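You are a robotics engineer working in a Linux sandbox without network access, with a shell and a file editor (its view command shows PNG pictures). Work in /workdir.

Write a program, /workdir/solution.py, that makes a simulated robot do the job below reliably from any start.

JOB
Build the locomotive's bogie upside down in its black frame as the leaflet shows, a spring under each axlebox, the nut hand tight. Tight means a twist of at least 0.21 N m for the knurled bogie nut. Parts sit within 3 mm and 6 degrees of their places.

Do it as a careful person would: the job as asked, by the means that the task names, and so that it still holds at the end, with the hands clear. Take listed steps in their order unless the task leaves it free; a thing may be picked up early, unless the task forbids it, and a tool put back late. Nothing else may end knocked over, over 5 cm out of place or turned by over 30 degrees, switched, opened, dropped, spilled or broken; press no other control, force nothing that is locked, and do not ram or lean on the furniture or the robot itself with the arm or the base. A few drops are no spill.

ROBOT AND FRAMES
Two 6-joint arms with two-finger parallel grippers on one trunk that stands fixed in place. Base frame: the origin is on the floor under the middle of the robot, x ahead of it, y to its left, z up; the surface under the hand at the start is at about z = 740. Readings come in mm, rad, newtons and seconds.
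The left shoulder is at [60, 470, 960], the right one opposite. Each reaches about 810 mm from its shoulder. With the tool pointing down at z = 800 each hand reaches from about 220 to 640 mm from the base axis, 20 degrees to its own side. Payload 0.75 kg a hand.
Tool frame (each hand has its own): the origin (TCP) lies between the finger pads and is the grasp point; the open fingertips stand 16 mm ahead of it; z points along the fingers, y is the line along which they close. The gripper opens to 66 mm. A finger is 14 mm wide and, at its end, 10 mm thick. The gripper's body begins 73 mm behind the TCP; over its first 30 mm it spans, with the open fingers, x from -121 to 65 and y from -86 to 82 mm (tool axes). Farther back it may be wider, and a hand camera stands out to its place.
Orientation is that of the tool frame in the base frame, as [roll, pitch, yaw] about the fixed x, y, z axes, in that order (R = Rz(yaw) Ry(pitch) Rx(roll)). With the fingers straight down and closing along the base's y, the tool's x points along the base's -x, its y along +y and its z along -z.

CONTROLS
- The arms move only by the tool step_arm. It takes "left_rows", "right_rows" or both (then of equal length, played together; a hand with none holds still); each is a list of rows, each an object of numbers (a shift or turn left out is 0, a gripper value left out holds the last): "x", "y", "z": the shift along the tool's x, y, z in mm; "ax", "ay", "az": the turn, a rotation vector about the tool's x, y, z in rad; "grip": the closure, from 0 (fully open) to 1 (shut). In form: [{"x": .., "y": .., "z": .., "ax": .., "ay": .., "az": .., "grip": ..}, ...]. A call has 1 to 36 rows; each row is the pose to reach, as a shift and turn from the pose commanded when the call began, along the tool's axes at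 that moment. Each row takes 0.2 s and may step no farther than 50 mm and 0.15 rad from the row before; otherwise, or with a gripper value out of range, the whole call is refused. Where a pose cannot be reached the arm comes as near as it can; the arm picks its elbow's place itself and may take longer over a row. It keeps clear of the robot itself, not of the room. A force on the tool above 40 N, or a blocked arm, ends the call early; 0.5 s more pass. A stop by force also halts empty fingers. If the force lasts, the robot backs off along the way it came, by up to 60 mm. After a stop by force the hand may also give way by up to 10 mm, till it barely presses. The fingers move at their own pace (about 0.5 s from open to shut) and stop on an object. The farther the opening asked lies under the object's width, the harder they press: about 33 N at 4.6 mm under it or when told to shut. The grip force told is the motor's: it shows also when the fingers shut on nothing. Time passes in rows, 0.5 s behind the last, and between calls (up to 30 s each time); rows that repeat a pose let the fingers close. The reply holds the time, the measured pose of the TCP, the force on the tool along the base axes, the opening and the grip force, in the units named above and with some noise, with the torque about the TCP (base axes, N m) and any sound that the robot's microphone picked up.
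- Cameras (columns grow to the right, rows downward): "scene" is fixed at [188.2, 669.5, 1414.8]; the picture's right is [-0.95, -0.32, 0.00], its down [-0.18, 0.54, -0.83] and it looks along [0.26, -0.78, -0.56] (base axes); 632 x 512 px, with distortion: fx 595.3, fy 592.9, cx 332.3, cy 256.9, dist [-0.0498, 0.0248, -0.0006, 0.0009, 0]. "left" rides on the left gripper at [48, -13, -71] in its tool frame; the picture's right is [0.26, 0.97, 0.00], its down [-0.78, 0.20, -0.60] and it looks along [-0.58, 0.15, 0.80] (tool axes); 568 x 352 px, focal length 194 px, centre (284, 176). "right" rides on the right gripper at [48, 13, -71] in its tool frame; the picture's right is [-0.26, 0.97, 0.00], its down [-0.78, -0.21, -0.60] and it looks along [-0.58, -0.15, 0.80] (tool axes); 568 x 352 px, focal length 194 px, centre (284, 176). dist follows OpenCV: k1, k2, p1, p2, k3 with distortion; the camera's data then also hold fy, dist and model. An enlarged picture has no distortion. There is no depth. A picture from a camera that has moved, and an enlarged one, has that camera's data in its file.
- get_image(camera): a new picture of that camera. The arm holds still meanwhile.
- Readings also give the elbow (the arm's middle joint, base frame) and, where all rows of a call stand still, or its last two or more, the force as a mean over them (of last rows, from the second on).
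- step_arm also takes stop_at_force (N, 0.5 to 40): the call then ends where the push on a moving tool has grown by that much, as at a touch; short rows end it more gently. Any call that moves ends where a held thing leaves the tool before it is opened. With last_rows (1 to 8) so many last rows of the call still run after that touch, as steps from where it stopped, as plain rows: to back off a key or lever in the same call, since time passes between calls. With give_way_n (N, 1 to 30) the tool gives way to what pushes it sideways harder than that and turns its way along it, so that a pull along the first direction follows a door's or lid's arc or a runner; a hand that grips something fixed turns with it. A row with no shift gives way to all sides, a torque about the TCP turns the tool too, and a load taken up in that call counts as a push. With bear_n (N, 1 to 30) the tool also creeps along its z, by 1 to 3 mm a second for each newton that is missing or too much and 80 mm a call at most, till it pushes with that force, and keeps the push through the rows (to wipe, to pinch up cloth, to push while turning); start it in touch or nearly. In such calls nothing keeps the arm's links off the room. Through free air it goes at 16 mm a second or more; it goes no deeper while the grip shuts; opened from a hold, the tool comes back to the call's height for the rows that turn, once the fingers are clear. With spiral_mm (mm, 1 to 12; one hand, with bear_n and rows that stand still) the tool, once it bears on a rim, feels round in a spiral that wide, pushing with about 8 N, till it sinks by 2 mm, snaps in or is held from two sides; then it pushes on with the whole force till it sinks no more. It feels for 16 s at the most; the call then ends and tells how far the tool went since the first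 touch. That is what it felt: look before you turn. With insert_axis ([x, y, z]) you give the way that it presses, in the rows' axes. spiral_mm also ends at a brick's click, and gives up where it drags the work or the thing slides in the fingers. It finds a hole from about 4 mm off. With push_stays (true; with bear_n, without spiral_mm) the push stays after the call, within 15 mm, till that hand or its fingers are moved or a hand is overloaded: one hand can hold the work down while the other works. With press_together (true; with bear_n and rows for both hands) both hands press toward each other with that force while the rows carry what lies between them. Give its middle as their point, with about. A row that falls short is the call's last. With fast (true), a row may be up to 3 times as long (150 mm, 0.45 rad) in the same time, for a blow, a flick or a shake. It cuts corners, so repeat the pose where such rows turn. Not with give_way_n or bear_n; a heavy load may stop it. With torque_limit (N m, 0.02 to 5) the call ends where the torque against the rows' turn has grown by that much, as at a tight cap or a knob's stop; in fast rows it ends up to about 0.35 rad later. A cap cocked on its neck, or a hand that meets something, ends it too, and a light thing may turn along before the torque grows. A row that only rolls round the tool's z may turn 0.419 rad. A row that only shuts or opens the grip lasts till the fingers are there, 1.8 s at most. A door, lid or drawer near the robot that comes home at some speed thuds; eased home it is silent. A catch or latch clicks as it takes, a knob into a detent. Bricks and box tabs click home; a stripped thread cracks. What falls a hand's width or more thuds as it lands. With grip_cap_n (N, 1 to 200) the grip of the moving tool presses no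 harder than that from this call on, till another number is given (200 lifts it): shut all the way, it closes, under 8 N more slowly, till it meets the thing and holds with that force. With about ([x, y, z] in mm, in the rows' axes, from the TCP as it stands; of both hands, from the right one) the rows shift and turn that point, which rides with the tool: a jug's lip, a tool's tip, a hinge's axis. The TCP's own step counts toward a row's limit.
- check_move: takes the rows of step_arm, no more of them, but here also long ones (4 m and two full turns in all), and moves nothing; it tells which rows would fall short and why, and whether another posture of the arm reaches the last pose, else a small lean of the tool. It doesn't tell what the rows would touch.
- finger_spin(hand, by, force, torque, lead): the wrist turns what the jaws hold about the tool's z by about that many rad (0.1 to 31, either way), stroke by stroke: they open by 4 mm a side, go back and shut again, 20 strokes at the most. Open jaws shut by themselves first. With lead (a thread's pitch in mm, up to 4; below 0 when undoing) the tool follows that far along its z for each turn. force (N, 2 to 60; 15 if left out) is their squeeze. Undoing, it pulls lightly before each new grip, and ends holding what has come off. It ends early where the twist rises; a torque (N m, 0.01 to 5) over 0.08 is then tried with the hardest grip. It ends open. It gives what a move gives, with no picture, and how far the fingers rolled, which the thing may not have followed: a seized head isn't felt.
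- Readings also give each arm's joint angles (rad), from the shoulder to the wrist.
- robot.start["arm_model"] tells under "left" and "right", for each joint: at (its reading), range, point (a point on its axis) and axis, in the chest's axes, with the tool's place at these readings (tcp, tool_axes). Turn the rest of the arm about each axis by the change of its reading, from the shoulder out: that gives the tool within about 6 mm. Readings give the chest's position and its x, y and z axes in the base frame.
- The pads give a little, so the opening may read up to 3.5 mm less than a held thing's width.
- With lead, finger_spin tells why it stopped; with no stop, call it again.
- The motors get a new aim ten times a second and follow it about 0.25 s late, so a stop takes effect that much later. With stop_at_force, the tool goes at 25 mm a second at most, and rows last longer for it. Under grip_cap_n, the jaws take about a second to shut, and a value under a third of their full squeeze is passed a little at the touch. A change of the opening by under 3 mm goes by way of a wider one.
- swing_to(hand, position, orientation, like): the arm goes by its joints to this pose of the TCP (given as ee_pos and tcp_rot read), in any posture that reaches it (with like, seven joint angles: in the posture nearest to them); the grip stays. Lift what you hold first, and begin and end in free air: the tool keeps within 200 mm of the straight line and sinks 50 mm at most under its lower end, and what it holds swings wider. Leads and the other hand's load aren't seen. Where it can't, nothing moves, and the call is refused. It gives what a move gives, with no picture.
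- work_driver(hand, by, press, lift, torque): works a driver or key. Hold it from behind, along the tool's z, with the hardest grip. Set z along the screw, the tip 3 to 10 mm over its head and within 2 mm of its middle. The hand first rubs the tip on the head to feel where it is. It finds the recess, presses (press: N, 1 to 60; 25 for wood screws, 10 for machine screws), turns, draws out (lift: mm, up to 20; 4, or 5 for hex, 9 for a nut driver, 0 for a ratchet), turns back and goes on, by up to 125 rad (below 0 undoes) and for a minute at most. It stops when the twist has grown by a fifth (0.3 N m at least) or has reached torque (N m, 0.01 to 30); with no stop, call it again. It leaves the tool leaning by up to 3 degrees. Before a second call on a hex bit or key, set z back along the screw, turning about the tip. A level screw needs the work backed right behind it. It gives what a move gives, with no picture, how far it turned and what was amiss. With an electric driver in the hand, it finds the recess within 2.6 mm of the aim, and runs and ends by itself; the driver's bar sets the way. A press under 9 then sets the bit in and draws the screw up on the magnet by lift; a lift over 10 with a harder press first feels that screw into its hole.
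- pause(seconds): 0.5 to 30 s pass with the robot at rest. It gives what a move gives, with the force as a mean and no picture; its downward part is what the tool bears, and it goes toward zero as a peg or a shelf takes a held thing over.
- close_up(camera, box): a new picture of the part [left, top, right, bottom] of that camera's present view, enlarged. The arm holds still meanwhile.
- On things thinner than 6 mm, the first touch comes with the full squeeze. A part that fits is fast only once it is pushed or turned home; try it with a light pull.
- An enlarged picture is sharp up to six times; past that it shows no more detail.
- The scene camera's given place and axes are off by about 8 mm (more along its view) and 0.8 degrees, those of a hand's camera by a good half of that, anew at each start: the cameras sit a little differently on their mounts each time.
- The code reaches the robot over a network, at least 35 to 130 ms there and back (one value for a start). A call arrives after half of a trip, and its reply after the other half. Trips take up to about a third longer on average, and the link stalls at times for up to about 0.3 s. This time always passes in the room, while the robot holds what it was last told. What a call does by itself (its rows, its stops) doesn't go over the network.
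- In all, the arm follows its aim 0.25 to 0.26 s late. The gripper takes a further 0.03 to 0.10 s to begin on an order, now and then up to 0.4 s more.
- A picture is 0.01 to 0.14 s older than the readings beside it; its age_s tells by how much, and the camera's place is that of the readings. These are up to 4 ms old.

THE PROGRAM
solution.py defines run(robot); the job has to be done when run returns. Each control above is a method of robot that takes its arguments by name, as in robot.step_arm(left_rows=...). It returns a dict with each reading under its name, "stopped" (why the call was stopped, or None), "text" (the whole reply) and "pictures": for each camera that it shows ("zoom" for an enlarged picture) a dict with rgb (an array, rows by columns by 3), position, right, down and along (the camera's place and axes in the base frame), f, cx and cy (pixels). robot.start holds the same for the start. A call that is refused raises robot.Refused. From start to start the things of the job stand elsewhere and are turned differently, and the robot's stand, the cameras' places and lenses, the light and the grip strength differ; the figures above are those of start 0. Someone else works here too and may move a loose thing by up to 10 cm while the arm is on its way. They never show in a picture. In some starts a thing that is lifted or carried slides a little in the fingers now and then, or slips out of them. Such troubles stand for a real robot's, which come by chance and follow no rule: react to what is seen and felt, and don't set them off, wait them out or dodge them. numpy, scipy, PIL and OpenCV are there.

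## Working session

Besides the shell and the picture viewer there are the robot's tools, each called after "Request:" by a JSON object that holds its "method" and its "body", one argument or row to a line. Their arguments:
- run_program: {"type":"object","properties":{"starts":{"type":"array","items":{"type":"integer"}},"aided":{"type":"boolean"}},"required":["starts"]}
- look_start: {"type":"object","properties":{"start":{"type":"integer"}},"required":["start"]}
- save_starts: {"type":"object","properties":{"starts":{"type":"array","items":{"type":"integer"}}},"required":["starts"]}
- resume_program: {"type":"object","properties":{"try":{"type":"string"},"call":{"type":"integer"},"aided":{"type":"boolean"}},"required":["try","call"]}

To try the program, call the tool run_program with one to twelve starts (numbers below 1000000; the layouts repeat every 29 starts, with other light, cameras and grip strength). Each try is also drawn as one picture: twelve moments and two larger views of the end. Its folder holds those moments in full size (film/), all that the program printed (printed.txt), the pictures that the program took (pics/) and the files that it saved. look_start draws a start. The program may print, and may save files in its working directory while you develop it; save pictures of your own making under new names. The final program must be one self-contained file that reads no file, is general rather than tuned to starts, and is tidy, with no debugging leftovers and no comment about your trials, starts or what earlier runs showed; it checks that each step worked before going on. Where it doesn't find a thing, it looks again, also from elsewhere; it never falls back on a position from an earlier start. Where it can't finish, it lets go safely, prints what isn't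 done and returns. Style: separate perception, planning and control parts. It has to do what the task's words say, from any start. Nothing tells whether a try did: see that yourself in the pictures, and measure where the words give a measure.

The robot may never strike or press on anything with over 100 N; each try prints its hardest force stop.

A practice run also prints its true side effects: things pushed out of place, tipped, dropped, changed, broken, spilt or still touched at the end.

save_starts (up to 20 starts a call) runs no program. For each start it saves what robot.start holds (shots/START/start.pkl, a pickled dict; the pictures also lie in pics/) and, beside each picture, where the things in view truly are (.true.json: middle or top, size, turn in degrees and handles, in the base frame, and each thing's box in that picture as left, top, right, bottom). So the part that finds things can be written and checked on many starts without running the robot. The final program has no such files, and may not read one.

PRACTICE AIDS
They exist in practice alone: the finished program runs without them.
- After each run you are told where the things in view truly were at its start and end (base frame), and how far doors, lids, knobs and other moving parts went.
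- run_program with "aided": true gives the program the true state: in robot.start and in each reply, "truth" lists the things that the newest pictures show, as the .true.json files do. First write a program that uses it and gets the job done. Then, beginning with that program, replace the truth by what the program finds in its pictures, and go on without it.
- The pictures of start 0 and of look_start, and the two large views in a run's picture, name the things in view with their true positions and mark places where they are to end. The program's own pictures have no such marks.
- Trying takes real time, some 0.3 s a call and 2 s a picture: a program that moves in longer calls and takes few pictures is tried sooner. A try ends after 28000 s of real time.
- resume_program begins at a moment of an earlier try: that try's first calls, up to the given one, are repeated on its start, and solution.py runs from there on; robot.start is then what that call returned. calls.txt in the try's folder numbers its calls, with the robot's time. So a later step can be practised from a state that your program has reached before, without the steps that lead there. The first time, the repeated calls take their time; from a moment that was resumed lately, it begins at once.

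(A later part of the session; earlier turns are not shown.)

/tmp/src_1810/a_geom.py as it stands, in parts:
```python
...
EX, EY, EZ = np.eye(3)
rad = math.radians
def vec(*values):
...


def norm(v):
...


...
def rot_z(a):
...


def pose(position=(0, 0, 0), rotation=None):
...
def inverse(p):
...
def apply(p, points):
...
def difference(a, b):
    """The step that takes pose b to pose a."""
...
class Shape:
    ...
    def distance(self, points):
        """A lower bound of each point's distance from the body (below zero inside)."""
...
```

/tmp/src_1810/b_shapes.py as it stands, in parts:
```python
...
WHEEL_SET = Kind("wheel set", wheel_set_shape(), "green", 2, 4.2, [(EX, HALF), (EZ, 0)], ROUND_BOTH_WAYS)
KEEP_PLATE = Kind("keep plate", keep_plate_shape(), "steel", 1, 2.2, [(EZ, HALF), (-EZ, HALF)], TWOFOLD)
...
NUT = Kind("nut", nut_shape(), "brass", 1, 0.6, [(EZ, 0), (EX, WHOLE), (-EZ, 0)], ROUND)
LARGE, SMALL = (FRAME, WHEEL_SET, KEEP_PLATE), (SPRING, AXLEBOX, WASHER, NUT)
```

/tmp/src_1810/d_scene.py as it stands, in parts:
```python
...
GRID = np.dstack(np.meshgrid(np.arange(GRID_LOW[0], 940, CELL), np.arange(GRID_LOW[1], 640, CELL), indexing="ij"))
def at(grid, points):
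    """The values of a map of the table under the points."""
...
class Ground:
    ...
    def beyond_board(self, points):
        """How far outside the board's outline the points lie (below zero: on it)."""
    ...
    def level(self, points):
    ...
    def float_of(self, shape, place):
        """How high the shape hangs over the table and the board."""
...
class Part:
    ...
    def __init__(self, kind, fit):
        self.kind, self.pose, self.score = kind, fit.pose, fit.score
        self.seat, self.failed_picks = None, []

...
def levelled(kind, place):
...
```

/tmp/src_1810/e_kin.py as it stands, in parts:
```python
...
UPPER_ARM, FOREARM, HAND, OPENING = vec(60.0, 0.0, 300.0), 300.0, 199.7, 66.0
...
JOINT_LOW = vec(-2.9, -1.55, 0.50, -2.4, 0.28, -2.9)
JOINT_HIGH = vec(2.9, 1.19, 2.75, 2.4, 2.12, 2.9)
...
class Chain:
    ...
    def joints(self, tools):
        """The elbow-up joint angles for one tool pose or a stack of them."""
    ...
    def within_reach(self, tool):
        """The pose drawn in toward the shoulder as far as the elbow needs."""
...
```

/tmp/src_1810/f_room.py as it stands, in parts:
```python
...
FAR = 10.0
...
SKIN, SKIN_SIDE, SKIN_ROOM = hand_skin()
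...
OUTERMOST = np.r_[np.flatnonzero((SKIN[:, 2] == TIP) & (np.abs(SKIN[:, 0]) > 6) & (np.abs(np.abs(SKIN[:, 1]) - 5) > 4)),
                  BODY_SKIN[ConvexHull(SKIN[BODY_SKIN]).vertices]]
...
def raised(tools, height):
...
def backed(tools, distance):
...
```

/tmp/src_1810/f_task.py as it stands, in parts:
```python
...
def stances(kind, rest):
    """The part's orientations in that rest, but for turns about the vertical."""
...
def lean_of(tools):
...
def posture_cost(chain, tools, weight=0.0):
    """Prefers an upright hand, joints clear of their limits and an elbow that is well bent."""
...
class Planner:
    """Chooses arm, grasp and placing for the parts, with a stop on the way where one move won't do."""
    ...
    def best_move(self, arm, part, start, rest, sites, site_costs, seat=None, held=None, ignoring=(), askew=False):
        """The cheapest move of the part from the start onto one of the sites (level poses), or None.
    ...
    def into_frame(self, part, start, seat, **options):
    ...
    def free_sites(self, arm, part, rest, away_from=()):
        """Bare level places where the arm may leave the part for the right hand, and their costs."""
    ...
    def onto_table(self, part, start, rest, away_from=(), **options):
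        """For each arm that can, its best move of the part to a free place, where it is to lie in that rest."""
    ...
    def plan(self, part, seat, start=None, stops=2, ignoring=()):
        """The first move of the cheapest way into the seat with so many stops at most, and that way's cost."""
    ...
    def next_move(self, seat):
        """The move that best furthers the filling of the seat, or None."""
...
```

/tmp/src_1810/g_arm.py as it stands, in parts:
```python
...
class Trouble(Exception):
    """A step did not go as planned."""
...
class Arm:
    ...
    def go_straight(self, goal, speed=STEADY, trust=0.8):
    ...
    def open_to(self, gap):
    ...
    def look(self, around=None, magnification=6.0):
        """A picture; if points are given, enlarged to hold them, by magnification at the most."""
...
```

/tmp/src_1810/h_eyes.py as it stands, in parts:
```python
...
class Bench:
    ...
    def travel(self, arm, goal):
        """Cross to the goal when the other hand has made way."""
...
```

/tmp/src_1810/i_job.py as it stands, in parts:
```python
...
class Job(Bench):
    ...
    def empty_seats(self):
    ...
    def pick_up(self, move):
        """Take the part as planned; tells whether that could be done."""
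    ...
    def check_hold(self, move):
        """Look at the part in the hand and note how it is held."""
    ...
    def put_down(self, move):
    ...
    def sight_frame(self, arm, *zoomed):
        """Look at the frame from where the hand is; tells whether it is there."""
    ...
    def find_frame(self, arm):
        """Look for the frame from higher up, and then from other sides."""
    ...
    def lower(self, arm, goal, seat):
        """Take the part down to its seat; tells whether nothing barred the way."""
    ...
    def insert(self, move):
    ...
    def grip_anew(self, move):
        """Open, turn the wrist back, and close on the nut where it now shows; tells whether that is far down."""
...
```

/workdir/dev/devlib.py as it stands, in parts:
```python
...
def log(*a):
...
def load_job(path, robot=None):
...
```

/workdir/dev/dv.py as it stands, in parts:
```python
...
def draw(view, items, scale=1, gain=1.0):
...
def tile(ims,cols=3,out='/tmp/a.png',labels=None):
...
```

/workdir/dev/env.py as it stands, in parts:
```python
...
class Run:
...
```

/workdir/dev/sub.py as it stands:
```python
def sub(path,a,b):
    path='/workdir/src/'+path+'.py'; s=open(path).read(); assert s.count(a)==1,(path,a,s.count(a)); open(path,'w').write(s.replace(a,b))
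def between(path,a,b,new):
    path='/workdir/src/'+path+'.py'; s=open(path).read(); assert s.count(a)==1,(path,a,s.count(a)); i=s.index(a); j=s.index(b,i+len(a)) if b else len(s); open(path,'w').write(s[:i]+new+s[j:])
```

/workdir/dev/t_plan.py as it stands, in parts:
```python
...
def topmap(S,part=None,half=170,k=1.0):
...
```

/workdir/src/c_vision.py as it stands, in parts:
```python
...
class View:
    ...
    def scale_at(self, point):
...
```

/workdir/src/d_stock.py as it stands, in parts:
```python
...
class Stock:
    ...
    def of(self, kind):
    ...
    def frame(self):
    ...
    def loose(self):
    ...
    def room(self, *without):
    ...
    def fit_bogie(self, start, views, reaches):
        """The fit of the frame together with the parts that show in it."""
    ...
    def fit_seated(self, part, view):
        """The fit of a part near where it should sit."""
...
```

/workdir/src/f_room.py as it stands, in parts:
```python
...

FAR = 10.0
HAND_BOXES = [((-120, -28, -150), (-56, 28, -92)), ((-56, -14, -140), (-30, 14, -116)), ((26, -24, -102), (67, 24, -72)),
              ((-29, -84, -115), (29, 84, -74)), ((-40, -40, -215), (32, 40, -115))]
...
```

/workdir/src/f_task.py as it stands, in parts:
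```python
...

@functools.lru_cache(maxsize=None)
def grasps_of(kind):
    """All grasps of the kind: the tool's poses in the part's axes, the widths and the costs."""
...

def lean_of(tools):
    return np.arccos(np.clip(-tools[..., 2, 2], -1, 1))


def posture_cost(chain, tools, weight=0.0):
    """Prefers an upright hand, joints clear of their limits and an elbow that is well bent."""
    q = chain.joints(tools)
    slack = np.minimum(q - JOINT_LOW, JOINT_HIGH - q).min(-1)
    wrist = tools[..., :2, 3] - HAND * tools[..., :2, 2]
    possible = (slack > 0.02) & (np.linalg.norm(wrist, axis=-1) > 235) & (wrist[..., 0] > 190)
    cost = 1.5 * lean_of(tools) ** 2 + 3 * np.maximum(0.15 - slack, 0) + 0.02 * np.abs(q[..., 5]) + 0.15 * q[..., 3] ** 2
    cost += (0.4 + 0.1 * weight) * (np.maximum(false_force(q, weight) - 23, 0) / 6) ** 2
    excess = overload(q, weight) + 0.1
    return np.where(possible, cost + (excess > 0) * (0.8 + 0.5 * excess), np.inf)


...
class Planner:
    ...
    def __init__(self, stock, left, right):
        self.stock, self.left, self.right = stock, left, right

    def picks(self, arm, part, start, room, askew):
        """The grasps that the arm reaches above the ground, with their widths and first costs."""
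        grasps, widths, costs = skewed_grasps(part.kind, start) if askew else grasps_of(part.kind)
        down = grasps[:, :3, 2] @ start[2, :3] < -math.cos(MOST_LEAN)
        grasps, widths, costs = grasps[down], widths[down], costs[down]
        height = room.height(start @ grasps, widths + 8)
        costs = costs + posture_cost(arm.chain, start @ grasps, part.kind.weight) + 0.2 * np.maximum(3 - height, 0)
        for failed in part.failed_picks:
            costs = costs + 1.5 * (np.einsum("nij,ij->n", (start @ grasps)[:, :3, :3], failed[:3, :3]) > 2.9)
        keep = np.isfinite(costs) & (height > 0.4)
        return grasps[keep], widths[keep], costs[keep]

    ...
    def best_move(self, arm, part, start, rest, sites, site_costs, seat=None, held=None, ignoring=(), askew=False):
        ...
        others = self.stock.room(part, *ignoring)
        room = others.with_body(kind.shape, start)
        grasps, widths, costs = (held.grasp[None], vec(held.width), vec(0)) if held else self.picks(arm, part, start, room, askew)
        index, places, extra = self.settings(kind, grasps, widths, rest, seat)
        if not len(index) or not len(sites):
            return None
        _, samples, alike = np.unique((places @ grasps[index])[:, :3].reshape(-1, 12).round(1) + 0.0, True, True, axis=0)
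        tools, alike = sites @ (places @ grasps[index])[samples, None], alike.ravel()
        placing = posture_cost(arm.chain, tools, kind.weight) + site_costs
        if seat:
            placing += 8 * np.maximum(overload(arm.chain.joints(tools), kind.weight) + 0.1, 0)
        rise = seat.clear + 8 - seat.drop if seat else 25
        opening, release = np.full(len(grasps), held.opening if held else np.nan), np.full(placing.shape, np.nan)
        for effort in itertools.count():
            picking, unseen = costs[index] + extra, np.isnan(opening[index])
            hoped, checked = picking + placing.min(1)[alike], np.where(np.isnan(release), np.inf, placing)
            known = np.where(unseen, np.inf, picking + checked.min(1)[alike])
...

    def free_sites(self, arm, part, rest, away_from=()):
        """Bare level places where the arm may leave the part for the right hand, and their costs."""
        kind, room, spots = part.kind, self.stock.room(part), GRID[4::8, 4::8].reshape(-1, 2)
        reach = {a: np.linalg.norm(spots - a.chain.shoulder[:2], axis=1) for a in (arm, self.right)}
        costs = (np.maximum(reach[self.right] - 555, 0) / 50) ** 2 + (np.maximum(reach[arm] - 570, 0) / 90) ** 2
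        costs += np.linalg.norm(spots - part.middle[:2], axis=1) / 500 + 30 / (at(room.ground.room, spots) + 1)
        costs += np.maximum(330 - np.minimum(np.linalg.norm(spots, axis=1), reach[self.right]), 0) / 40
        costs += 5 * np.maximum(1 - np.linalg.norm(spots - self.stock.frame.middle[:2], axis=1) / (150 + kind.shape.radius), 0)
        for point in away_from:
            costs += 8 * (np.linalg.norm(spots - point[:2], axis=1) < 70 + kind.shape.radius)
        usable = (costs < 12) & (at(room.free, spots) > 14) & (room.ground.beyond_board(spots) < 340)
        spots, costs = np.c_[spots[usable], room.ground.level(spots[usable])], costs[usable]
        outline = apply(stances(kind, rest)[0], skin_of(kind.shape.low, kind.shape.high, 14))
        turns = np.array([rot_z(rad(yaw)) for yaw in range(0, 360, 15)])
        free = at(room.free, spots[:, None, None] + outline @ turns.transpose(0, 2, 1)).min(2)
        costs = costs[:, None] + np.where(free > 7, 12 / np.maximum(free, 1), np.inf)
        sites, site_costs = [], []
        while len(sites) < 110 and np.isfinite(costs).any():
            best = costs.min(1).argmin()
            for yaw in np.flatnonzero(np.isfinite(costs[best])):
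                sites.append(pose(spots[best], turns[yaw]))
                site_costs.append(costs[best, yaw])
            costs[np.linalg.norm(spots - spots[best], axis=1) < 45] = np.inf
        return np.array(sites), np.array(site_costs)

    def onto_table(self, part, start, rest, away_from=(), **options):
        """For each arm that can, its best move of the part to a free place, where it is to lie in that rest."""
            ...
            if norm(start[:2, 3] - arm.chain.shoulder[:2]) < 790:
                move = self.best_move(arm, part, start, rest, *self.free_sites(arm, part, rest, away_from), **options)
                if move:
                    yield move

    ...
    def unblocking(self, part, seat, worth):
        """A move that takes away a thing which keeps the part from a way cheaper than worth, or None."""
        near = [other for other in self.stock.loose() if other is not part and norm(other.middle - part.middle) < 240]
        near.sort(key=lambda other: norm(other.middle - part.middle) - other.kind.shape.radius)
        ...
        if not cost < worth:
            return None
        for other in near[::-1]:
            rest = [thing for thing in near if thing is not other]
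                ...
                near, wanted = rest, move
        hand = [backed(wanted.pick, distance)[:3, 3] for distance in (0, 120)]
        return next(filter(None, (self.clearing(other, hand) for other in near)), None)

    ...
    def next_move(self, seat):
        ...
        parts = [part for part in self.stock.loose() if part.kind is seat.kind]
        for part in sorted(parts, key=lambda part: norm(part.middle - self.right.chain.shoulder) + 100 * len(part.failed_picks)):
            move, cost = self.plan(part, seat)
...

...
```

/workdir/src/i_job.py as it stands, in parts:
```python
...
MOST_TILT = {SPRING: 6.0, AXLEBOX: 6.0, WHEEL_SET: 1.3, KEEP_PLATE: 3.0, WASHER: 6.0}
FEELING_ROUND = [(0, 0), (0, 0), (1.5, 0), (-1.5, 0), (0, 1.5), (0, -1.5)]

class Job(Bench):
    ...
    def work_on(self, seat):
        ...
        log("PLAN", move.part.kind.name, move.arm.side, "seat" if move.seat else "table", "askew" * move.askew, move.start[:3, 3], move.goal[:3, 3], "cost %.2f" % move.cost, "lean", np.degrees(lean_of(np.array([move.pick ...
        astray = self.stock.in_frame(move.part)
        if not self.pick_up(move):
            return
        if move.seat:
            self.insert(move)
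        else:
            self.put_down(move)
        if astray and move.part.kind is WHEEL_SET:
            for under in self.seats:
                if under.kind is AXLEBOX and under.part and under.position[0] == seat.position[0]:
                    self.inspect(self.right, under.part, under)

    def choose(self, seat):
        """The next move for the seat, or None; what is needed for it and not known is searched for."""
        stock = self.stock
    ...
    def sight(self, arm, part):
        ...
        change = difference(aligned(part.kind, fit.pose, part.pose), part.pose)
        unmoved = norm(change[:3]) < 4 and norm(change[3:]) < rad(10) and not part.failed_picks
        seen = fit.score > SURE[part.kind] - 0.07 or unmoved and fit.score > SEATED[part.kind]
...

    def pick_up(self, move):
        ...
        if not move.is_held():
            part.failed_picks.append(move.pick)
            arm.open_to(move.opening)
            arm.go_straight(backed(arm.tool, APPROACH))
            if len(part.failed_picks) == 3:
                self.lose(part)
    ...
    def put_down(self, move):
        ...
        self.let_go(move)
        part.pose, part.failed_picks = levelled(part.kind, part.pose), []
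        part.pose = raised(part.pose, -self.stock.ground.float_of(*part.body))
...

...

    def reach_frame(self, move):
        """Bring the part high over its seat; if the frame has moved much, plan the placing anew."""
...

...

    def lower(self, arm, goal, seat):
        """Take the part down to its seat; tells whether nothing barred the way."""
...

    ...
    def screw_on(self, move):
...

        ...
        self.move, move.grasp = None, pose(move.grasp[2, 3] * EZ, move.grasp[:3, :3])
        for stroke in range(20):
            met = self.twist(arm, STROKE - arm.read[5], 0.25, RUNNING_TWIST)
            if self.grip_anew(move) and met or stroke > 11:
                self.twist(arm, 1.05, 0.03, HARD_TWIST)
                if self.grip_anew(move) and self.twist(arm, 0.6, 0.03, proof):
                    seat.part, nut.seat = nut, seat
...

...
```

```bash
cd /workdir && cat > /tmp/ed3.py <<'EOF'
exec(open('dev/sub.py').read())
sub('d_scene','self.seat, self.failed_picks = None, []','self.seat, self.misses = None, 0')
sub('f_task','''    """Prefers an upright hand, joints clear of their limits and an elbow that is well bent."""
    q = chain.joints(tools)
    slack = np.minimum(q - JOINT_LOW, JOINT_HIGH - q).min(-1)
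    wrist = tools[..., :2, 3] - HAND * tools[..., :2, 2]
    possible = (slack > 0.02) & (np.linalg.norm(wrist, axis=-1) > 235) & (wrist[..., 0] > 190)
    cost = 1.5 * lean_of(tools) ** 2 + 3 * np.maximum(0.15 - slack, 0) + 0.02 * np.abs(q[..., 5]) + 0.15 * q[..., 3] ** 2
''','''    """Prefers an upright hand clear of the robot's body, joints clear of their limits and an elbow that is well bent."""
    q = chain.joints(tools)
    slack = np.minimum(q - JOINT_LOW, JOINT_HIGH - q).min(-1)
    wrist, off_platform = tools[..., :2, 3] - HAND * tools[..., :2, 2], platform_gap(tools)
    possible = (slack > 0.02) & (np.linalg.norm(wrist, axis=-1) > 235) & (wrist[..., 0] > 190) & (off_platform > 6)
    cost = 1.5 * lean_of(tools) ** 2 + 3 * np.maximum(0.15 - slack, 0) + 0.02 * np.abs(q[..., 5]) + 0.15 * q[..., 3] ** 2
    cost += 0.1 * np.maximum(26 - off_platform, 0)
''')
sub('f_room','''@functools.lru_cache(maxsize=None)
def field_of(shape):''','''def platform_gap(tools):
    """How far the hand stays ahead of the robot's platform or above it."""
    x, z = (tools[..., axis, :3] @ SKIN[OUTERMOST].T + tools[..., axis, 3:] for axis in (0, 2))
    return np.maximum(x - PLATFORM_FRONT, z - PLATFORM_TOP).min(-1)


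@functools.lru_cache(maxsize=None)
def field_of(shape):''')
sub('f_room','FAR = 10.0\n','FAR, PLATFORM_FRONT, PLATFORM_TOP = 10.0, 174.0, 865.0\n')
sub('f_task','''        self.stock, self.left, self.right = stock, left, right
''','''        self.stock, self.left, self.right = stock, left, right
        self.mishaps = []

    def pose_cost(self, arm, tools, kind):
        """The cost of the postures, and of being like those in which something went wrong."""
        costs = posture_cost(arm.chain, tools, kind.weight)
        for failed in self.mishaps:
            alike = (tools[..., :3, :3] * failed[:3, :3]).sum((-1, -2)) > 2.9
            costs += 2.5 * alike * (np.linalg.norm(tools[..., :3, 3] - failed[:3, 3], axis=-1) < 30)
        return costs
''')
sub('f_task','''        costs = costs + posture_cost(arm.chain, start @ grasps, part.kind.weight) + 0.2 * np.maximum(3 - height, 0)
        for failed in part.failed_picks:
            costs = costs + 1.5 * (np.einsum("nij,ij->n", (start @ grasps)[:, :3, :3], failed[:3, :3]) > 2.9)
''','''        costs = costs + self.pose_cost(arm, start @ grasps, part.kind) + 0.2 * np.maximum(3 - height, 0)
''')
sub('f_task','placing = posture_cost(arm.chain, tools, kind.weight) + site_costs','placing = self.pose_cost(arm, tools, kind) + site_costs')
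sub('f_task','100 * len(part.failed_picks)','100 * part.misses')
sub('i_job','and not part.failed_picks','and not part.misses')
sub('i_job','''            part.failed_picks.append(move.pick)
''','''            part.misses += 1
            self.planner.mishaps.append(move.pick)
''')
sub('i_job','if len(part.failed_picks) == 3:','if part.misses == 3:')
sub('i_job','part.pose, part.failed_picks = levelled(part.kind, part.pose), []','part.pose, part.misses = levelled(part.kind, part.pose), 0')
EOF
python3 /tmp/ed3.py; python3 dev/lg.py 048_9 'PLAN|TROUBLE|DEAD|LOST|END|!!' 'PLAN wheel' 20 | cut -c1-180; ls runs/048_start9/*.pk | tail -8; sed -n '/^class Kind/,/^class Ground/p' src/d_scene.py; grep -n "WHEEL_SET =" -B12 -A6 src/*.py | cut -c1-190
```

```text
PLAN wheel set right seat [596.8 19.7 790.6] [637.0 -403.5 791.1] cost 8.3 lean [52.5 22.5] 11.0 25.0 20.0 [4.0 47.5 32.7] t 701.4 cpu 73.4
DEAD END wheel set
END the wheel set could not be fitted
runs/048_start9/job_0154.pk
runs/048_start9/job_0190.pk
runs/048_start9/job_0257.pk
runs/048_start9/job_0302.pk
runs/048_start9/job_0333.pk
runs/048_start9/job_0391.pk
runs/048_start9/job_0446.pk
runs/048_start9/job_0485.pk
src/b_shapes.py-172-        index, twin = np.unravel_index(level.argmax(), level.shape)
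src/b_shapes.py-173-        return index, ups[index, twin], math.acos(min(1.0, level[index, twin]))
src/b_shapes.py-174-
src/b_shapes.py-175-
src/b_shapes.py-176-HALF, WHOLE = math.pi, 2 * math.pi
src/b_shapes.py-177-TWOFOLD = [np.eye(3), rot_z(HALF)]
src/b_shapes.py-178-ROUND = [rot_z(rad(a)) for a in range(0, 360, 15)]
src/b_shapes.py-179-ROUND_BOTH_WAYS = ROUND + [twin @ rot_x(HALF) for twin in ROUND]
src/b_shapes.py-180-
src/b_shapes.py-181-FRAME = Kind("frame", frame_shape(), "red", 1, 10.0, [(EZ, HALF)], TWOFOLD)
src/b_shapes.py-182-SPRING = Kind("spring", spring_shape(), "steel", 4, 0.0, [(EZ, 0), (EX, HALF)], ROUND_BOTH_WAYS)
src/b_shapes.py-183-AXLEBOX = Kind("axlebox", axlebox_shape(), "bronze", 4, 0.5, [(EZ, HALF), (EY, WHOLE), (EX, WHOLE), (-EZ, HALF)], TWOFOLD)
src/b_shapes.py:184:WHEEL_SET = Kind("wheel set", wheel_set_shape(), "green", 2, 4.2, [(EX, HALF), (EZ, 0)], ROUND_BOTH_WAYS)
src/b_shapes.py-185-KEEP_PLATE = Kind("keep plate", keep_plate_shape(), "steel", 1, 2.2, [(EZ, HALF), (-EZ, HALF)], TWOFOLD)
src/b_shapes.py-186-WASHER = Kind("washer", washer_shape(), "steel", 1, 0.1, [(EZ, 0)], ROUND_BOTH_WAYS)
src/b_shapes.py-187-NUT = Kind("nut", nut_shape(), "brass", 1, 0.6, [(EZ, 0), (EX, WHOLE), (-EZ, 0)], ROUND)
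src/b_shapes.py-188-LARGE, SMALL = (FRAME, WHEEL_SET, KEEP_PLATE), (SPRING, AXLEBOX, WASHER, NUT)
```

```bash
cd /workdir && cat > /tmp/t9.py <<'EOF'
exec(open('/workdir/dev/t_plan.py').read().split("if __name__")[0])
j=load_job('/workdir/runs/048_start9/job_0485.pk'); S=j.stock
for p in S.parts: p.misses=0
P=j.planner=Planner(S,j.left,j.right)
seat=j.empty_seats()[0]
for p in S.loose(): print(p.kind.name,p.middle)
part=[p for p in S.loose() if p.kind is WHEEL_SET][0]
sites,c=P.free_sites(j.left,part,0); print(len(sites), np.unique(sites[:,:2,3].round(),axis=0) if len(sites) else '', c.min() if len(c) else '')
t=time.time(); m=P.next_move(seat); print(time.time()-t, m and (m.part.kind.name,m.arm.side,m.goal[:3,3],m.cost))
im=topmap(S,None,420,0.8); tile([im],1)
EOF
python3 /tmp/t9.py; sed -n '/^def wheel_set_shape/,/^def /p' src/b_shapes.py; sed -n '/^class Kind/,/^HALF/p' src/b_shapes.py
```

```text
keep plate [577.49 -95.96 764.08]
wheel set [631.66 214.42 779.26]
washer [438.47 -91.03 760.  ]
nut [477.85  32.43 759.01]
12 [[ 400. -272.]
 [ 432. -240.]
 [ 480. -240.]
 [ 528. -240.]] 8.699710438013877
0.4754176139831543 None
def wheel_set_shape():
    """The axle lies along z."""
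    shape = Shape(2.0)
    shape.lathe([(6.5, -15.6), (6.5, 15.6)])
    for side in (pose(), pose(rotation=rot_x(math.pi))):
        shape.lathe([(5, 16.6), (5, 42)], side, rings=[])
        shape.lathe([(39, 42), (39, 44.1)], side)
        shape.lathe([(36.7, 44.1), (36, 53)], side, rings=[1])
        for z in (42, 53):
            shape.ring(30.6, side @ pose(z * EZ))
    return shape.finish()


def keep_plate_shape():
class Kind:
    """A sort of part.

    rests lists the ways it can lie, the wanted one first: the part's axis that then points up, and
    the span of turns on the table that look different. twins are the turns that leave it the same.
    """

    def __init__(self, name, shape, material, count, weight, rests, twins):
        self.name, self.shape, self.material, self.count = name, shape, material, count
        self.weight, self.rests = weight, rests
        self.twins = np.array([pose(rotation=twin) for twin in twins])

    def lying(self, up, yaw):
        return rot_z(yaw) @ swing(up, EZ)

    def rest_of(self, place):
        """The index of the rest that the pose is nearest to, the part's axis for it, and the tilt from it."""
        ups = np.array([self.twins[:, :3, :3] @ up for up, _ in self.rests])
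        level = ups @ place[2, :3]
        index, twin = np.unravel_index(level.argmax(), level.shape)
        return index, ups[index, twin], math.acos(min(1.0, level[index, twin]))


HALF, WHOLE = math.pi, 2 * math.pi
```

View /tmp/a.png

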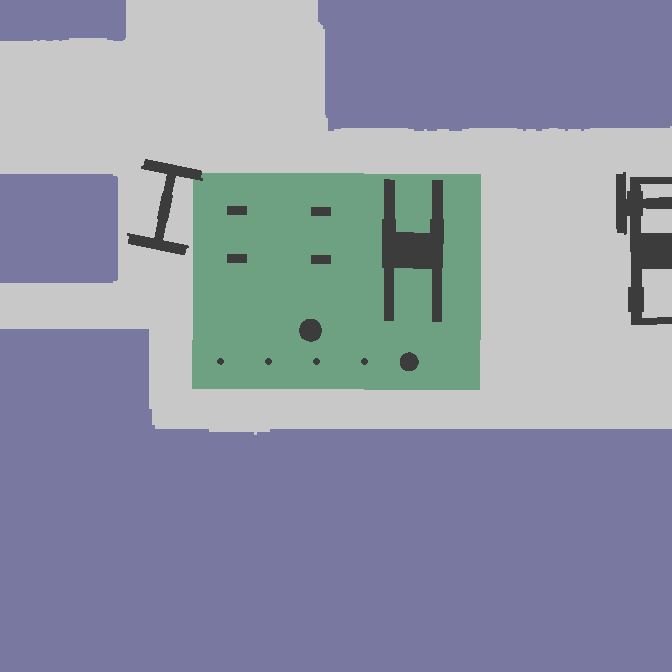

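```bash
cd /workdir && cat > /tmp/ed4.py <<'EOF'
exec(open('dev/sub.py').read())
sub('f_task','''def lean_of(tools):''','''@functools.lru_cache(maxsize=None)
def underside(kind, rest):
    """Points on the part's lower side, as it lies in that rest on the origin."""
    place = stances(kind, rest)[0]
    box = apply(place, kind.shape.box_corners)
    axes = [np.linspace(a, b, 2 + int((b - a) / step)) for a, b, step in zip(box.min(0), box.max(0), (8, 8, 3))]
    points = np.stack(np.meshgrid(*axes), -1).reshape(-1, 3)
    points = points[kind.shape.distance(apply(inverse(place), points)) < 2.5]
    return points[np.unique(points[:, :2], axis=0, return_index=True)[1]] - box[:, 2].min() * EZ


def lean_of(tools):''')
sub('f_task','''    def free_sites(self, arm, part, rest, away_from=()):''','''    def free_sites(self, arm, part, rest, away_from=(), ignoring=()):''')
sub('f_task','''part.kind, self.stock.room(part), GRID[4::8, 4::8].reshape(-1, 2)''','''part.kind, self.stock.room(part, *ignoring), GRID[4::8, 4::8].reshape(-1, 2)''')
between('f_task','        usable = (costs < 12) &','        sites, site_costs = [], []','''        usable = (costs < 12) & at(room.ground.open, spots) & (room.ground.beyond_board(spots) < 340)
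        spots, costs = np.c_[spots[usable], room.ground.level(spots[usable])], costs[usable]
        turns, under = np.array([rot_z(rad(yaw)) for yaw in range(0, 360, 15)]), underside(kind, rest)
        feet, rest_of_it = (spots[:, None, None] + under[which] @ turns.transpose(0, 2, 1) for which in (under[:, 2] < 12, under[:, 2] >= 12))
        free = at(room.free, feet).min(2) * (room.ground.level(feet) == spots[:, None, None, 2]).all(2)
        free *= (rest_of_it[..., 2] + 6 > np.maximum(at(room.skyline, rest_of_it), at(room.ground.canopy, rest_of_it) + FAR)).all(2)
        costs = costs[:, None] + np.where(free > 7, 12 / np.maximum(free, 1), np.inf)
''')
sub('f_task','''    def onto_table(self, part, start, rest, away_from=(), **options):''','''    def onto_table(self, part, start, rest, away_from=(), ignoring=(), askew=False):''')
sub('f_task','''                move = self.best_move(arm, part, start, rest, *self.free_sites(arm, part, rest, away_from), **options)
''','''                sites = self.free_sites(arm, part, rest, away_from, ignoring)
                move = self.best_move(arm, part, start, rest, *sites, ignoring=ignoring, askew=askew)
''')
between('f_task','        near = [other for other in self.stock.loose() if other is not part and','        for other in near[::-1]:','''        near = [other for other in self.stock.loose() if other is not part]
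        wanted, cost = self.plan(part, seat, ignoring=near) if near else (None, np.inf)
        if not cost < worth:
            return None
        gap = {other: min(norm(other.middle - place[:3, 3]) for place in (wanted.start, wanted.goal)) for other in near}
        near = sorted((other for other in near if gap[other] < 240), key=lambda other: gap[other] - other.kind.shape.radius)
''')
sub('f_task','''        hand = [backed(wanted.pick, distance)[:3, 3] for distance in (0, 120)]
''','''        hand = [backed(tool, distance)[:3, 3] for tool in (wanted.pick, wanted.goal @ wanted.grasp) for distance in (0, 120)]
''')
EOF
python3 /tmp/ed4.py; sed -n '/def level(self/,+3p;/^def at(/,+5p' src/d_scene.py src/a_geom.py; sed -i 's/^im=topmap.*//' /tmp/t9.py; cat >> /tmp/t9.py <<'EOF'
for k in LARGE+SMALL: print(k.name,[ (len(underside(k,r)), (underside(k,r)[:,2]<12).sum()) for r in range(len(k.rests))])
for _ in range(4):
    t=time.time(); m=P.next_move(seat); print(round(time.time()-t,1), m and (m.part.kind.name,m.arm.side,m.seat is not None,m.goal[:3,3],m.cost,m.width,np.degrees(lean_of(np.array([m.pick,m.goal@m.grasp])))))
    if not m or m.seat: break
    m.part.pose=levelled(m.part.kind,m.goal); m.part.pose=raised(m.part.pose,-S.ground.float_of(*m.part.body))
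EOF
python3 /tmp/t9.py
```

```text
def at(grid, points):
    """The values of a map of the table under the points."""
    cells = ((np.asarray(points)[..., :2] - GRID_LOW) / CELL + 0.5).astype(np.int32)
    return grid[np.clip(cells[..., 0], 0, grid.shape[0] - 1), np.clip(cells[..., 1], 0, grid.shape[1] - 1)]


    def level(self, points):
        return TABLE + BOARD_HEIGHT * (self.beyond_board(points) < 0)

    def downhill(self, point):
keep plate [577.49 -95.96 764.08]
wheel set [631.66 214.42 779.26]
washer [438.47 -91.03 760.  ]
nut [477.85  32.43 759.01]
74 [[ 400. -304.]
 [ 400. -256.]
 [ 432. -224.]
 [ 448. -272.]
 [ 448. -112.]
 [ 448.  -64.]
 [ 464.  -16.]
 [ 464.   32.]
 [ 464.   80.]
 [ 464.  128.]
 [ 480. -224.]
 [ 496.  -48.]
 [ 512.   16.]
 [ 512.   64.]
 [ 528. -224.]] 3.5842223024826154
3.861534357070923 ('wheel set', 'left', array([464.  , -16.  , 788.67]), np.float64(4.651663379692211))
frame [(156, np.int64(156))]
wheel set [(61, np.int64(28)), (89, np.int64(89))]
keep plate [(174, np.int64(174)), (174, np.int64(174))]
spring [(9, np.int64(9)), (9, np.int64(9))]
axlebox [(16, np.int64(16)), (18, np.int64(18)), (16, np.int64(16)), (16, np.int64(16))]
washer [(12, np.int64(12))]
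nut [(21, np.int64(21)), (18, np.int64(18)), (21, np.int64(21))]
0.8 ('wheel set', 'left', False, array([464.  , -16.  , 788.67]), np.float64(4.651663379692211), np.float64(13.0), array([26.85, 26.82]))
0.1 ('wheel set', 'right', True, array([ 516.73, -404.68,  791.27]), np.float64(1.7043013641463944), np.float64(13.0), array([16.73,  7.16]))
```

```bash
cd /workdir && cat > /tmp/ed5.py <<'EOF'
exec(open('dev/sub.py').read())
between('i_job','        astray = self.stock.in_frame(move.part)\n','        if astray and move.part.kind is WHEEL_SET:','''        astray = self.stock.in_frame(move.part)
        if move.seat and seat.kind is KEEP_PLATE and not self.preview(move):
            return
        try:
            if not self.pick_up(move):
                return
            if move.seat:
                self.insert(move)
            else:
                self.put_down(move)
        except Stopped:
            self.planner.mishaps.append(move.goal @ move.grasp if self.move else move.pick)
            raise
''')
between('i_job','    def reach_frame(self, move):','    def lower(self, arm, goal, seat):','''    def preview(self, move):
        """Measure the frame from where the keep plate, which will hide it, is to be held.

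        Tells whether the move still suits the frame.
        """
        arm, before = move.arm, self.stock.frame.pose
        arm.open_to(move.width)
        self.travel(arm, arm.chain.within_reach(raised(move.goal @ move.grasp, move.seat.clear + 9)))
        if not self.sight_frame(arm):
            self.find_frame(arm)
            return False
        move.goal = self.stock.frame.pose @ inverse(before) @ move.goal
        return norm(difference(self.stock.frame.pose, before) * TRAVEL_OF_RIM) < 15

    def follow_frame(self, move, *zoomed):
        """Look for the frame under the held part; tells whether it was seen without leaving the place."""
        if move.part.kind is KEEP_PLATE:
            view = move.arm.look()
            fit = self.stock.fit_bogie(self.stock.frame.pose, [view], (7, 5, 3, 2))
            log("  frame?", fit.score, fit.count, difference(fit.pose, self.stock.frame.pose) * np.r_[1, 1, 1, 57, 57, 57])  # DEV
            if fit.score < 0.38 or norm(difference(fit.pose, self.stock.frame.pose) * TRAVEL_OF_RIM) > 5:
                raise Trouble("the frame is not where it was")
        elif not self.sight_frame(move.arm, *zoomed):
            self.find_frame(move.arm)
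            return False
        return True

    def reach_frame(self, move):
        """Bring the part high over its seat; if the frame or the hold has changed much, plan the placing anew."""
        arm, stock, before, grasp = move.arm, self.stock, self.stock.frame.pose, move.grasp
        in_frame = inverse(before) @ move.goal
        self.travel(arm, arm.chain.within_reach(raised(move.goal @ move.grasp, move.seat.clear + 34 - move.seat.drop)))
        self.check_hold(move)
        self.follow_frame(move)
        slip = difference(inverse(move.grasp), inverse(grasp))
        if norm(difference(stock.frame.pose, before) * TRAVEL_OF_RIM) > 15 or norm(slip[:3]) > 2.5 or norm(slip[3:]) > rad(4):
            anew = self.planner.into_frame(move.part, move.start, move.seat, held=move)
            log("  anew", anew and anew.cost)  # DEV
            if not anew:
                raise Trouble(f"the {move.part.kind.name} needs another grasp")
            in_frame, move.release = inverse(stock.frame.pose) @ anew.goal, anew.release
        return raised(in_frame, -move.seat.drop)

    def line_up(self, move, in_frame):
        """Hold the part over its seat, by the pictures; returns the tool's pose with the part seated."""
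        arm, seat = move.arm, move.seat
        for _ in range(5):
            hover = arm.chain.within_reach(raised(self.stock.frame.pose @ in_frame @ move.grasp, seat.clear + 9))
            if norm(difference(hover, arm.tool)[:2]) > 12:
                self.travel(arm, hover)
            else:
                arm.go_straight(hover)
            if self.follow_frame(move, self.check_hold(move)):
                goal = self.stock.frame.pose @ in_frame @ move.grasp
                off = difference(arm.tool, raised(goal, seat.clear + 9))
                if norm(off[:2]) < 4.5 and -4 < off[2] < 10 and norm(off[3:]) < rad(1.8):
                    return goal
        raise Trouble(f"the {move.part.kind.name} could not be lined up")

''')
sub('i_job','''FEELING_ROUND = [''','''TRAVEL_OF_RIM = vec(1, 1, 1, 100, 100, 100)
FEELING_ROUND = [''')
sub('i_job','''        for stroke in range(20):
            met =''','''        self.grip_anew(move)
        for stroke in range(20):
            met =''')
EOF
python3 /tmp/ed5.py; python3 dev/lg.py 048_0 'stroke|nut' 'PLAN nut' 60 | cut -c1-170 | head -40
```

```text
PLAN nut right seat [321.7 -256.7 748.9] [498.0 -330.1 821.3] cost 0.21 lean [0.04 0.36] 27.8 41.8 36.8 [0. 0. 11.] t 1148.8 cpu 115.0
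  stroke 0.18 2.5 [0.08, 0.11, 0.06] 26.5 32.9
  nut 0.45 [0.39 0. -0.6] [-0.59 -0.19 80.1] true [498.6 -330.9 820.] tilt 0 in frame [0. 0. 80.]
  stroke 0.18 2.5 [0.21, -0.21, 0.07] 26.9 33.1
  nut 0.27 [0.61 -0.19 0.73] [-0.86 -0.06 81.5] true [498.6 -330.9 819.] tilt 0 in frame [0. 0. 79.]
  stroke 0.18 2.5 [0.0, 0.35, 0.01] 26.5 33.0
  nut 0.26 [0.16 0.3 0.38] [-0.31 -0.42 81.1] true [498.6 -330.9 818.] tilt 0 in frame [0. 0. 78.]
  stroke 0.18 2.5 [0.2, -0.15, 0.07] 27.2 33.1
  nut 0.27 [-0.09 -0.09 0.73] [-0.16 0.01 81.5] true [498.6 -330.9 817.] tilt 0 in frame [0. 0. 77.]
  stroke 0.18 2.5 [0.25, -0.22, 0.07] 27.0 33.3
  nut 0.28 [-0.04 0.18 0.39] [-0.14 -0.26 81.1] true [497.6 -330.9 816.] tilt 0 in frame [0. 0. 76.]
  stroke 0.18 2.5 [0.17, 0.01, 0.0] 26.9 33.0
  nut 0.31 [-1.1 0.53 -1.4] [1.0 -0.33 79.3] true [497.6 -330.9 815.] tilt 0 in frame [0. 0. 75.]
  stroke 0.18 2.5 [0.02, 0.17, 0.06] 26.4 33.0
  nut 0.36 [-0.22 -0.34 1.3] [-0.1 0.29 82.1] true [497.6 -330.9 814.] tilt 0 in frame [0. 0. 74.]
  stroke STOP True 0.18 1.5 [-0.12, 0.12, -0.27] 26.3
  nut 0.35 [-0.59 -0.02 0.34] [0.34 0.07 81.1] true [497.6 -330.9 813.] tilt 0 in frame [0. 0. 73.]
  stroke STOP True 0.18 -2.5 [-0.07, 0.04, -0.08] 26.6
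  nut 0.35 [-0.63 0.19 -0.96] [0.45 -0.12 79.8] true [497.6 -330.9 813.] tilt 0 in frame [0. 0. 73.]
  stroke STOP True 0.18 -2.5 [0.06, -0.08, -0.03] 26.4
  nut 0.33 [-0.74 0.37 -0.97] [0.59 -0.27 79.8] true [497.6 -330.9 813.] tilt 0 in frame [0. 0. 73.]
  stroke STOP True 0.18 -2.5 [-0.02, -0.01, -0.02] 26.8
  nut 0.35 [-0.48 0.14 -0.59] [0.28 -0.11 80.2] true [497.6 -330.9 813.] tilt 0 in frame [0. 0. 73.]
  stroke STOP True 0.18 -2.5 [0.01, -0.22, -0.07] 26.6
  nut 0.34 [-0.37 0.29 -0.45] [0.22 -0.29 80.3] true [497.6 -330.9 813.] tilt 0 in frame [0. 0. 73.]
  stroke STOP True 0.18 -2.5 [0.08, -0.12, -0.06] 26.3
  nut 0.35 [-0.66 0.34 -0.95] [0.51 -0.26 79.8] true [497.6 -330.9 813.] tilt 0 in frame [0. 0. 73.]
  stroke STOP True 0.38 -2.5 [0.2, -0.37, 0.03] 26.6
  nut 0.33 [-0.29 0.14 0.13] [0.1 -0.16 80.9] true [497.6 -330.9 813.] tilt 0 in frame [0. 0. 73.]
  nut 0.35 [-0.55 0.53 -0.96] [0.45 -0.47 79.8] true [497.6 -330.9 813.] tilt 0 in frame [0. 0. 73.]
  stroke STOP True 0.18 -2.5 [-0.03, 0.17, -0.09] 26.5
  nut 0.35 [0.4 0.15 0.63] [-0.57 -0.33 81.4] true [497.6 -330.9 813.] tilt 0 in frame [0. 0. 73.]
  stroke STOP True 0.38 -2.5 [0.18, -0.28, 0.0] 26.3
  nut 0.34 [-0.84 0.81 -1.0] [0.8 -0.67 79.7] true [497.6 -330.9 813.] tilt 0 in frame [0. 0. 73.]
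  nut 0.33 [0.11 0.18 0.58] [-0.29 -0.29 81.3] true [497.6 -330.9 813.] tilt 0 in frame [0. 0. 73.]
  stroke STOP True 0.18 -2.5 [0.05, -0.16, -0.08] 26.3
  nut 0.35 [0.01 0.09 0.41] [-0.22 -0.18 81.1] true [497.6 -330.9 813.] tilt 0 in frame [0. 0. 73.]
  stroke STOP True 0.38 -2.5 [0.23, -0.3, 0.0] 26.5
  nut 0.35 [-0.03 0.36 0.26] [-0.11 -0.44 81.0] true [497.6 -330.9 813.] tilt 0 in frame [0. 0. 73.]
  nut 0.35 [-0.52 -0.01 -0.25] [0.29 0.04 80.5] true [497.6 -330.9 813.] tilt 0 in frame [0. 0. 73.]
```

```bash
cd /workdir && cat > /tmp/t4.py <<'EOF'
exec(open('/workdir/dev/env.py').read())
R=Run('048_0'); j=load_job(sorted(glob.glob(R.d+'/job_*nut.pk'))[0]); S=j.stock; nut=S.of(NUT)[0]
ns=[]; n=None
for l in open(R.d+'/log.txt'):
    if l.startswith('    view'): n=int(l.split()[1])
    if l.startswith('  nut'): ns.append(n)
ims=[]
for n in ns[:10]:
    v=R.view(n); f=S.fit_seated(nut,v); print(n,round(f.score,2),apply(inverse(S.frame.pose),f.pose[:3,3]), (inverse(v.tool)@f.pose)[:3,3], v.scale_at(nut.middle))
    if f.score>0.6: nut.pose=pose(f.pose[:3,3],nut.pose[:3,:3])
    ims.append(draw(v,[(NUT.shape,f.pose)],0.7,0.7))
tile(ims[:6],3)
EOF
python3 /tmp/t4.py
```

```text
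166 0.23 [-4.09  0.64 95.67] [ 2.67 -0.25 -8.33] 7.0388061979389684
167 0.23 [-3.89  1.28 94.74] [ 4.42  1.52 -9.46] 7.13175158943239
168 0.27 [-3.44  0.35 92.92] [ 2.87 -0.89 -4.16] 7.0058997113882615
169 0.29 [-3.82  1.07 93.12] [ 3.83  1.02 -5.78] 7.058627845321136
170 0.27 [-4.29  2.28 93.75] [ 4.76  2.04 -7.24] 7.099763734226133
171 0.28 [-4.87  1.38 95.73] [ 4.15  1.51 -4.1 ] 7.04925224387902
172 0.28 [-5.58  2.   94.77] [ 5.34  2.66 -7.01] 7.10194208763029
173 0.3 [-5.29  1.75 93.81] [ 3.16  1.41 -6.32] 7.074232802357746
174 0.22 [ 0.92 -1.46 95.36] [-2.12 -1.47 -4.09] 7.095103822322745
175 0.22 [ 1.21 -1.45 94.66] [-1.93 -1.24 -5.13] 7.091781600999816
```

View /tmp/a.png

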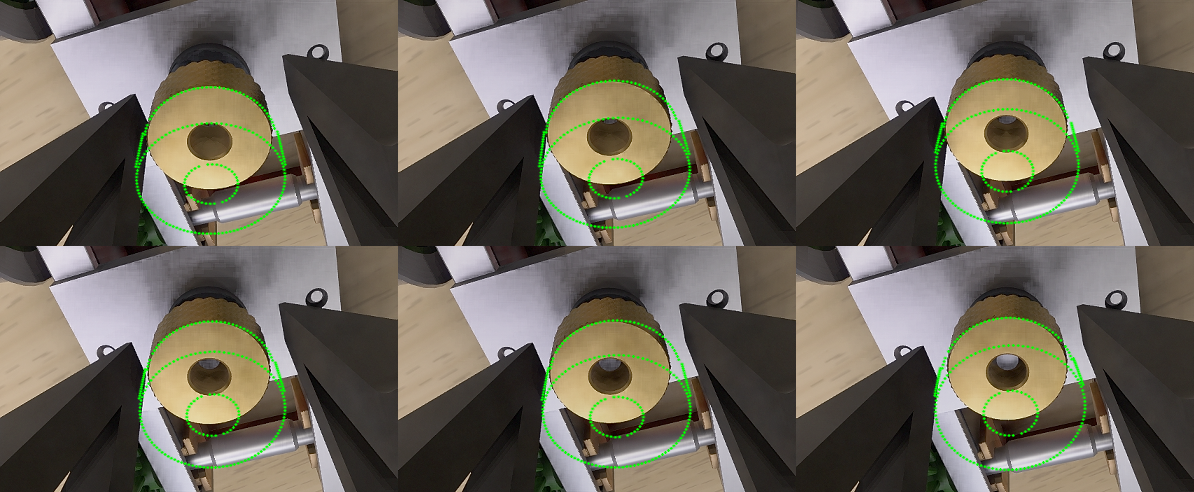

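```bash
cd /workdir && sed -i 's/^ns=\[\]; n=None/nut.pose=pose(apply(S.frame.pose,vec(0,0,80.7)),nut.pose[:3,:3]); ns=[]; n=None/' /tmp/t4.py && python3 /tmp/t4.py
```

```text
166 0.84 [-2.08 -0.16 79.29] [ 0.92 -1.25  8.06] 6.0502544369410325
167 0.84 [-1.52 -0.12 77.98] [ 2.41 -0.13  7.31] 6.108062014920048
168 0.85 [-1.83 -0.35 77.03] [ 1.54 -1.8  11.75] 5.9532858124728145
169 0.86 [-1.88  0.09 76.38] [ 2.19 -0.21 10.98] 5.940718852510882
170 0.85 [-1.4   0.3  75.23] [ 2.23 -0.23 11.3 ] 5.939844227393588
171 0.85 [-1.37  0.2  74.67] [ 0.86  0.12 16.98] 5.876784473970007
172 0.83 [-1.35  0.45 73.02] [ 1.46  0.85 14.77] 5.854736798279282
173 0.85 [-1.26  0.32 72.67] [-0.62 -0.23 14.85] 5.768422572573916
174 0.83 [-1.42  0.2  72.52] [ 0.47 -0.09 18.74] 5.794169732760533
175 0.83 [-1.39  0.06 72.65] [ 0.86 -0.03 16.88] 5.764392251713372
```

View /tmp/a.png

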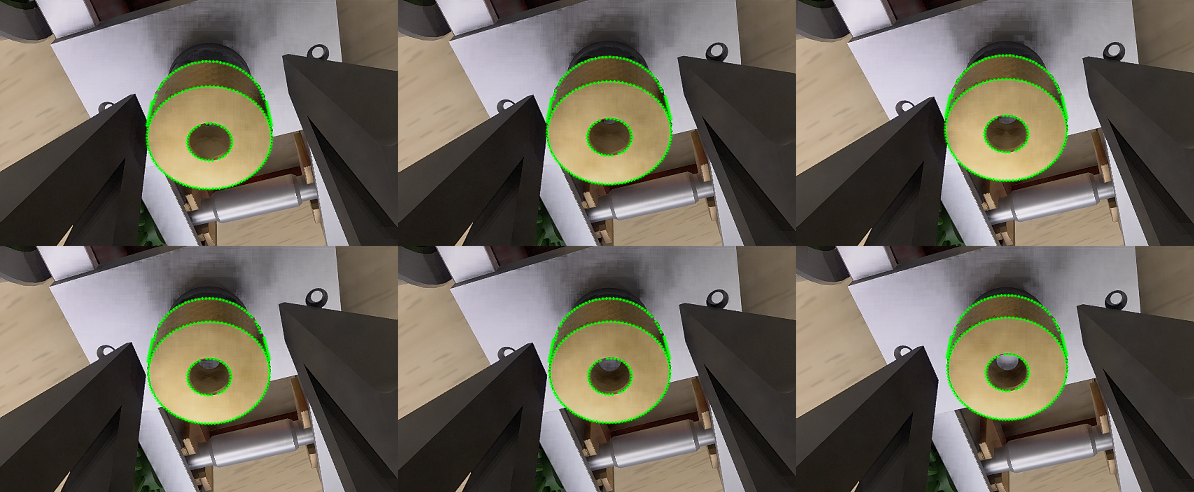

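```bash
cd /workdir && python3 dev/build.py && df -h /workdir | tail -1 && du -sh runs
```

```text
2941 lines
/dev/vda        252G  3.4G   78G   5% /
1.9G	runs
```

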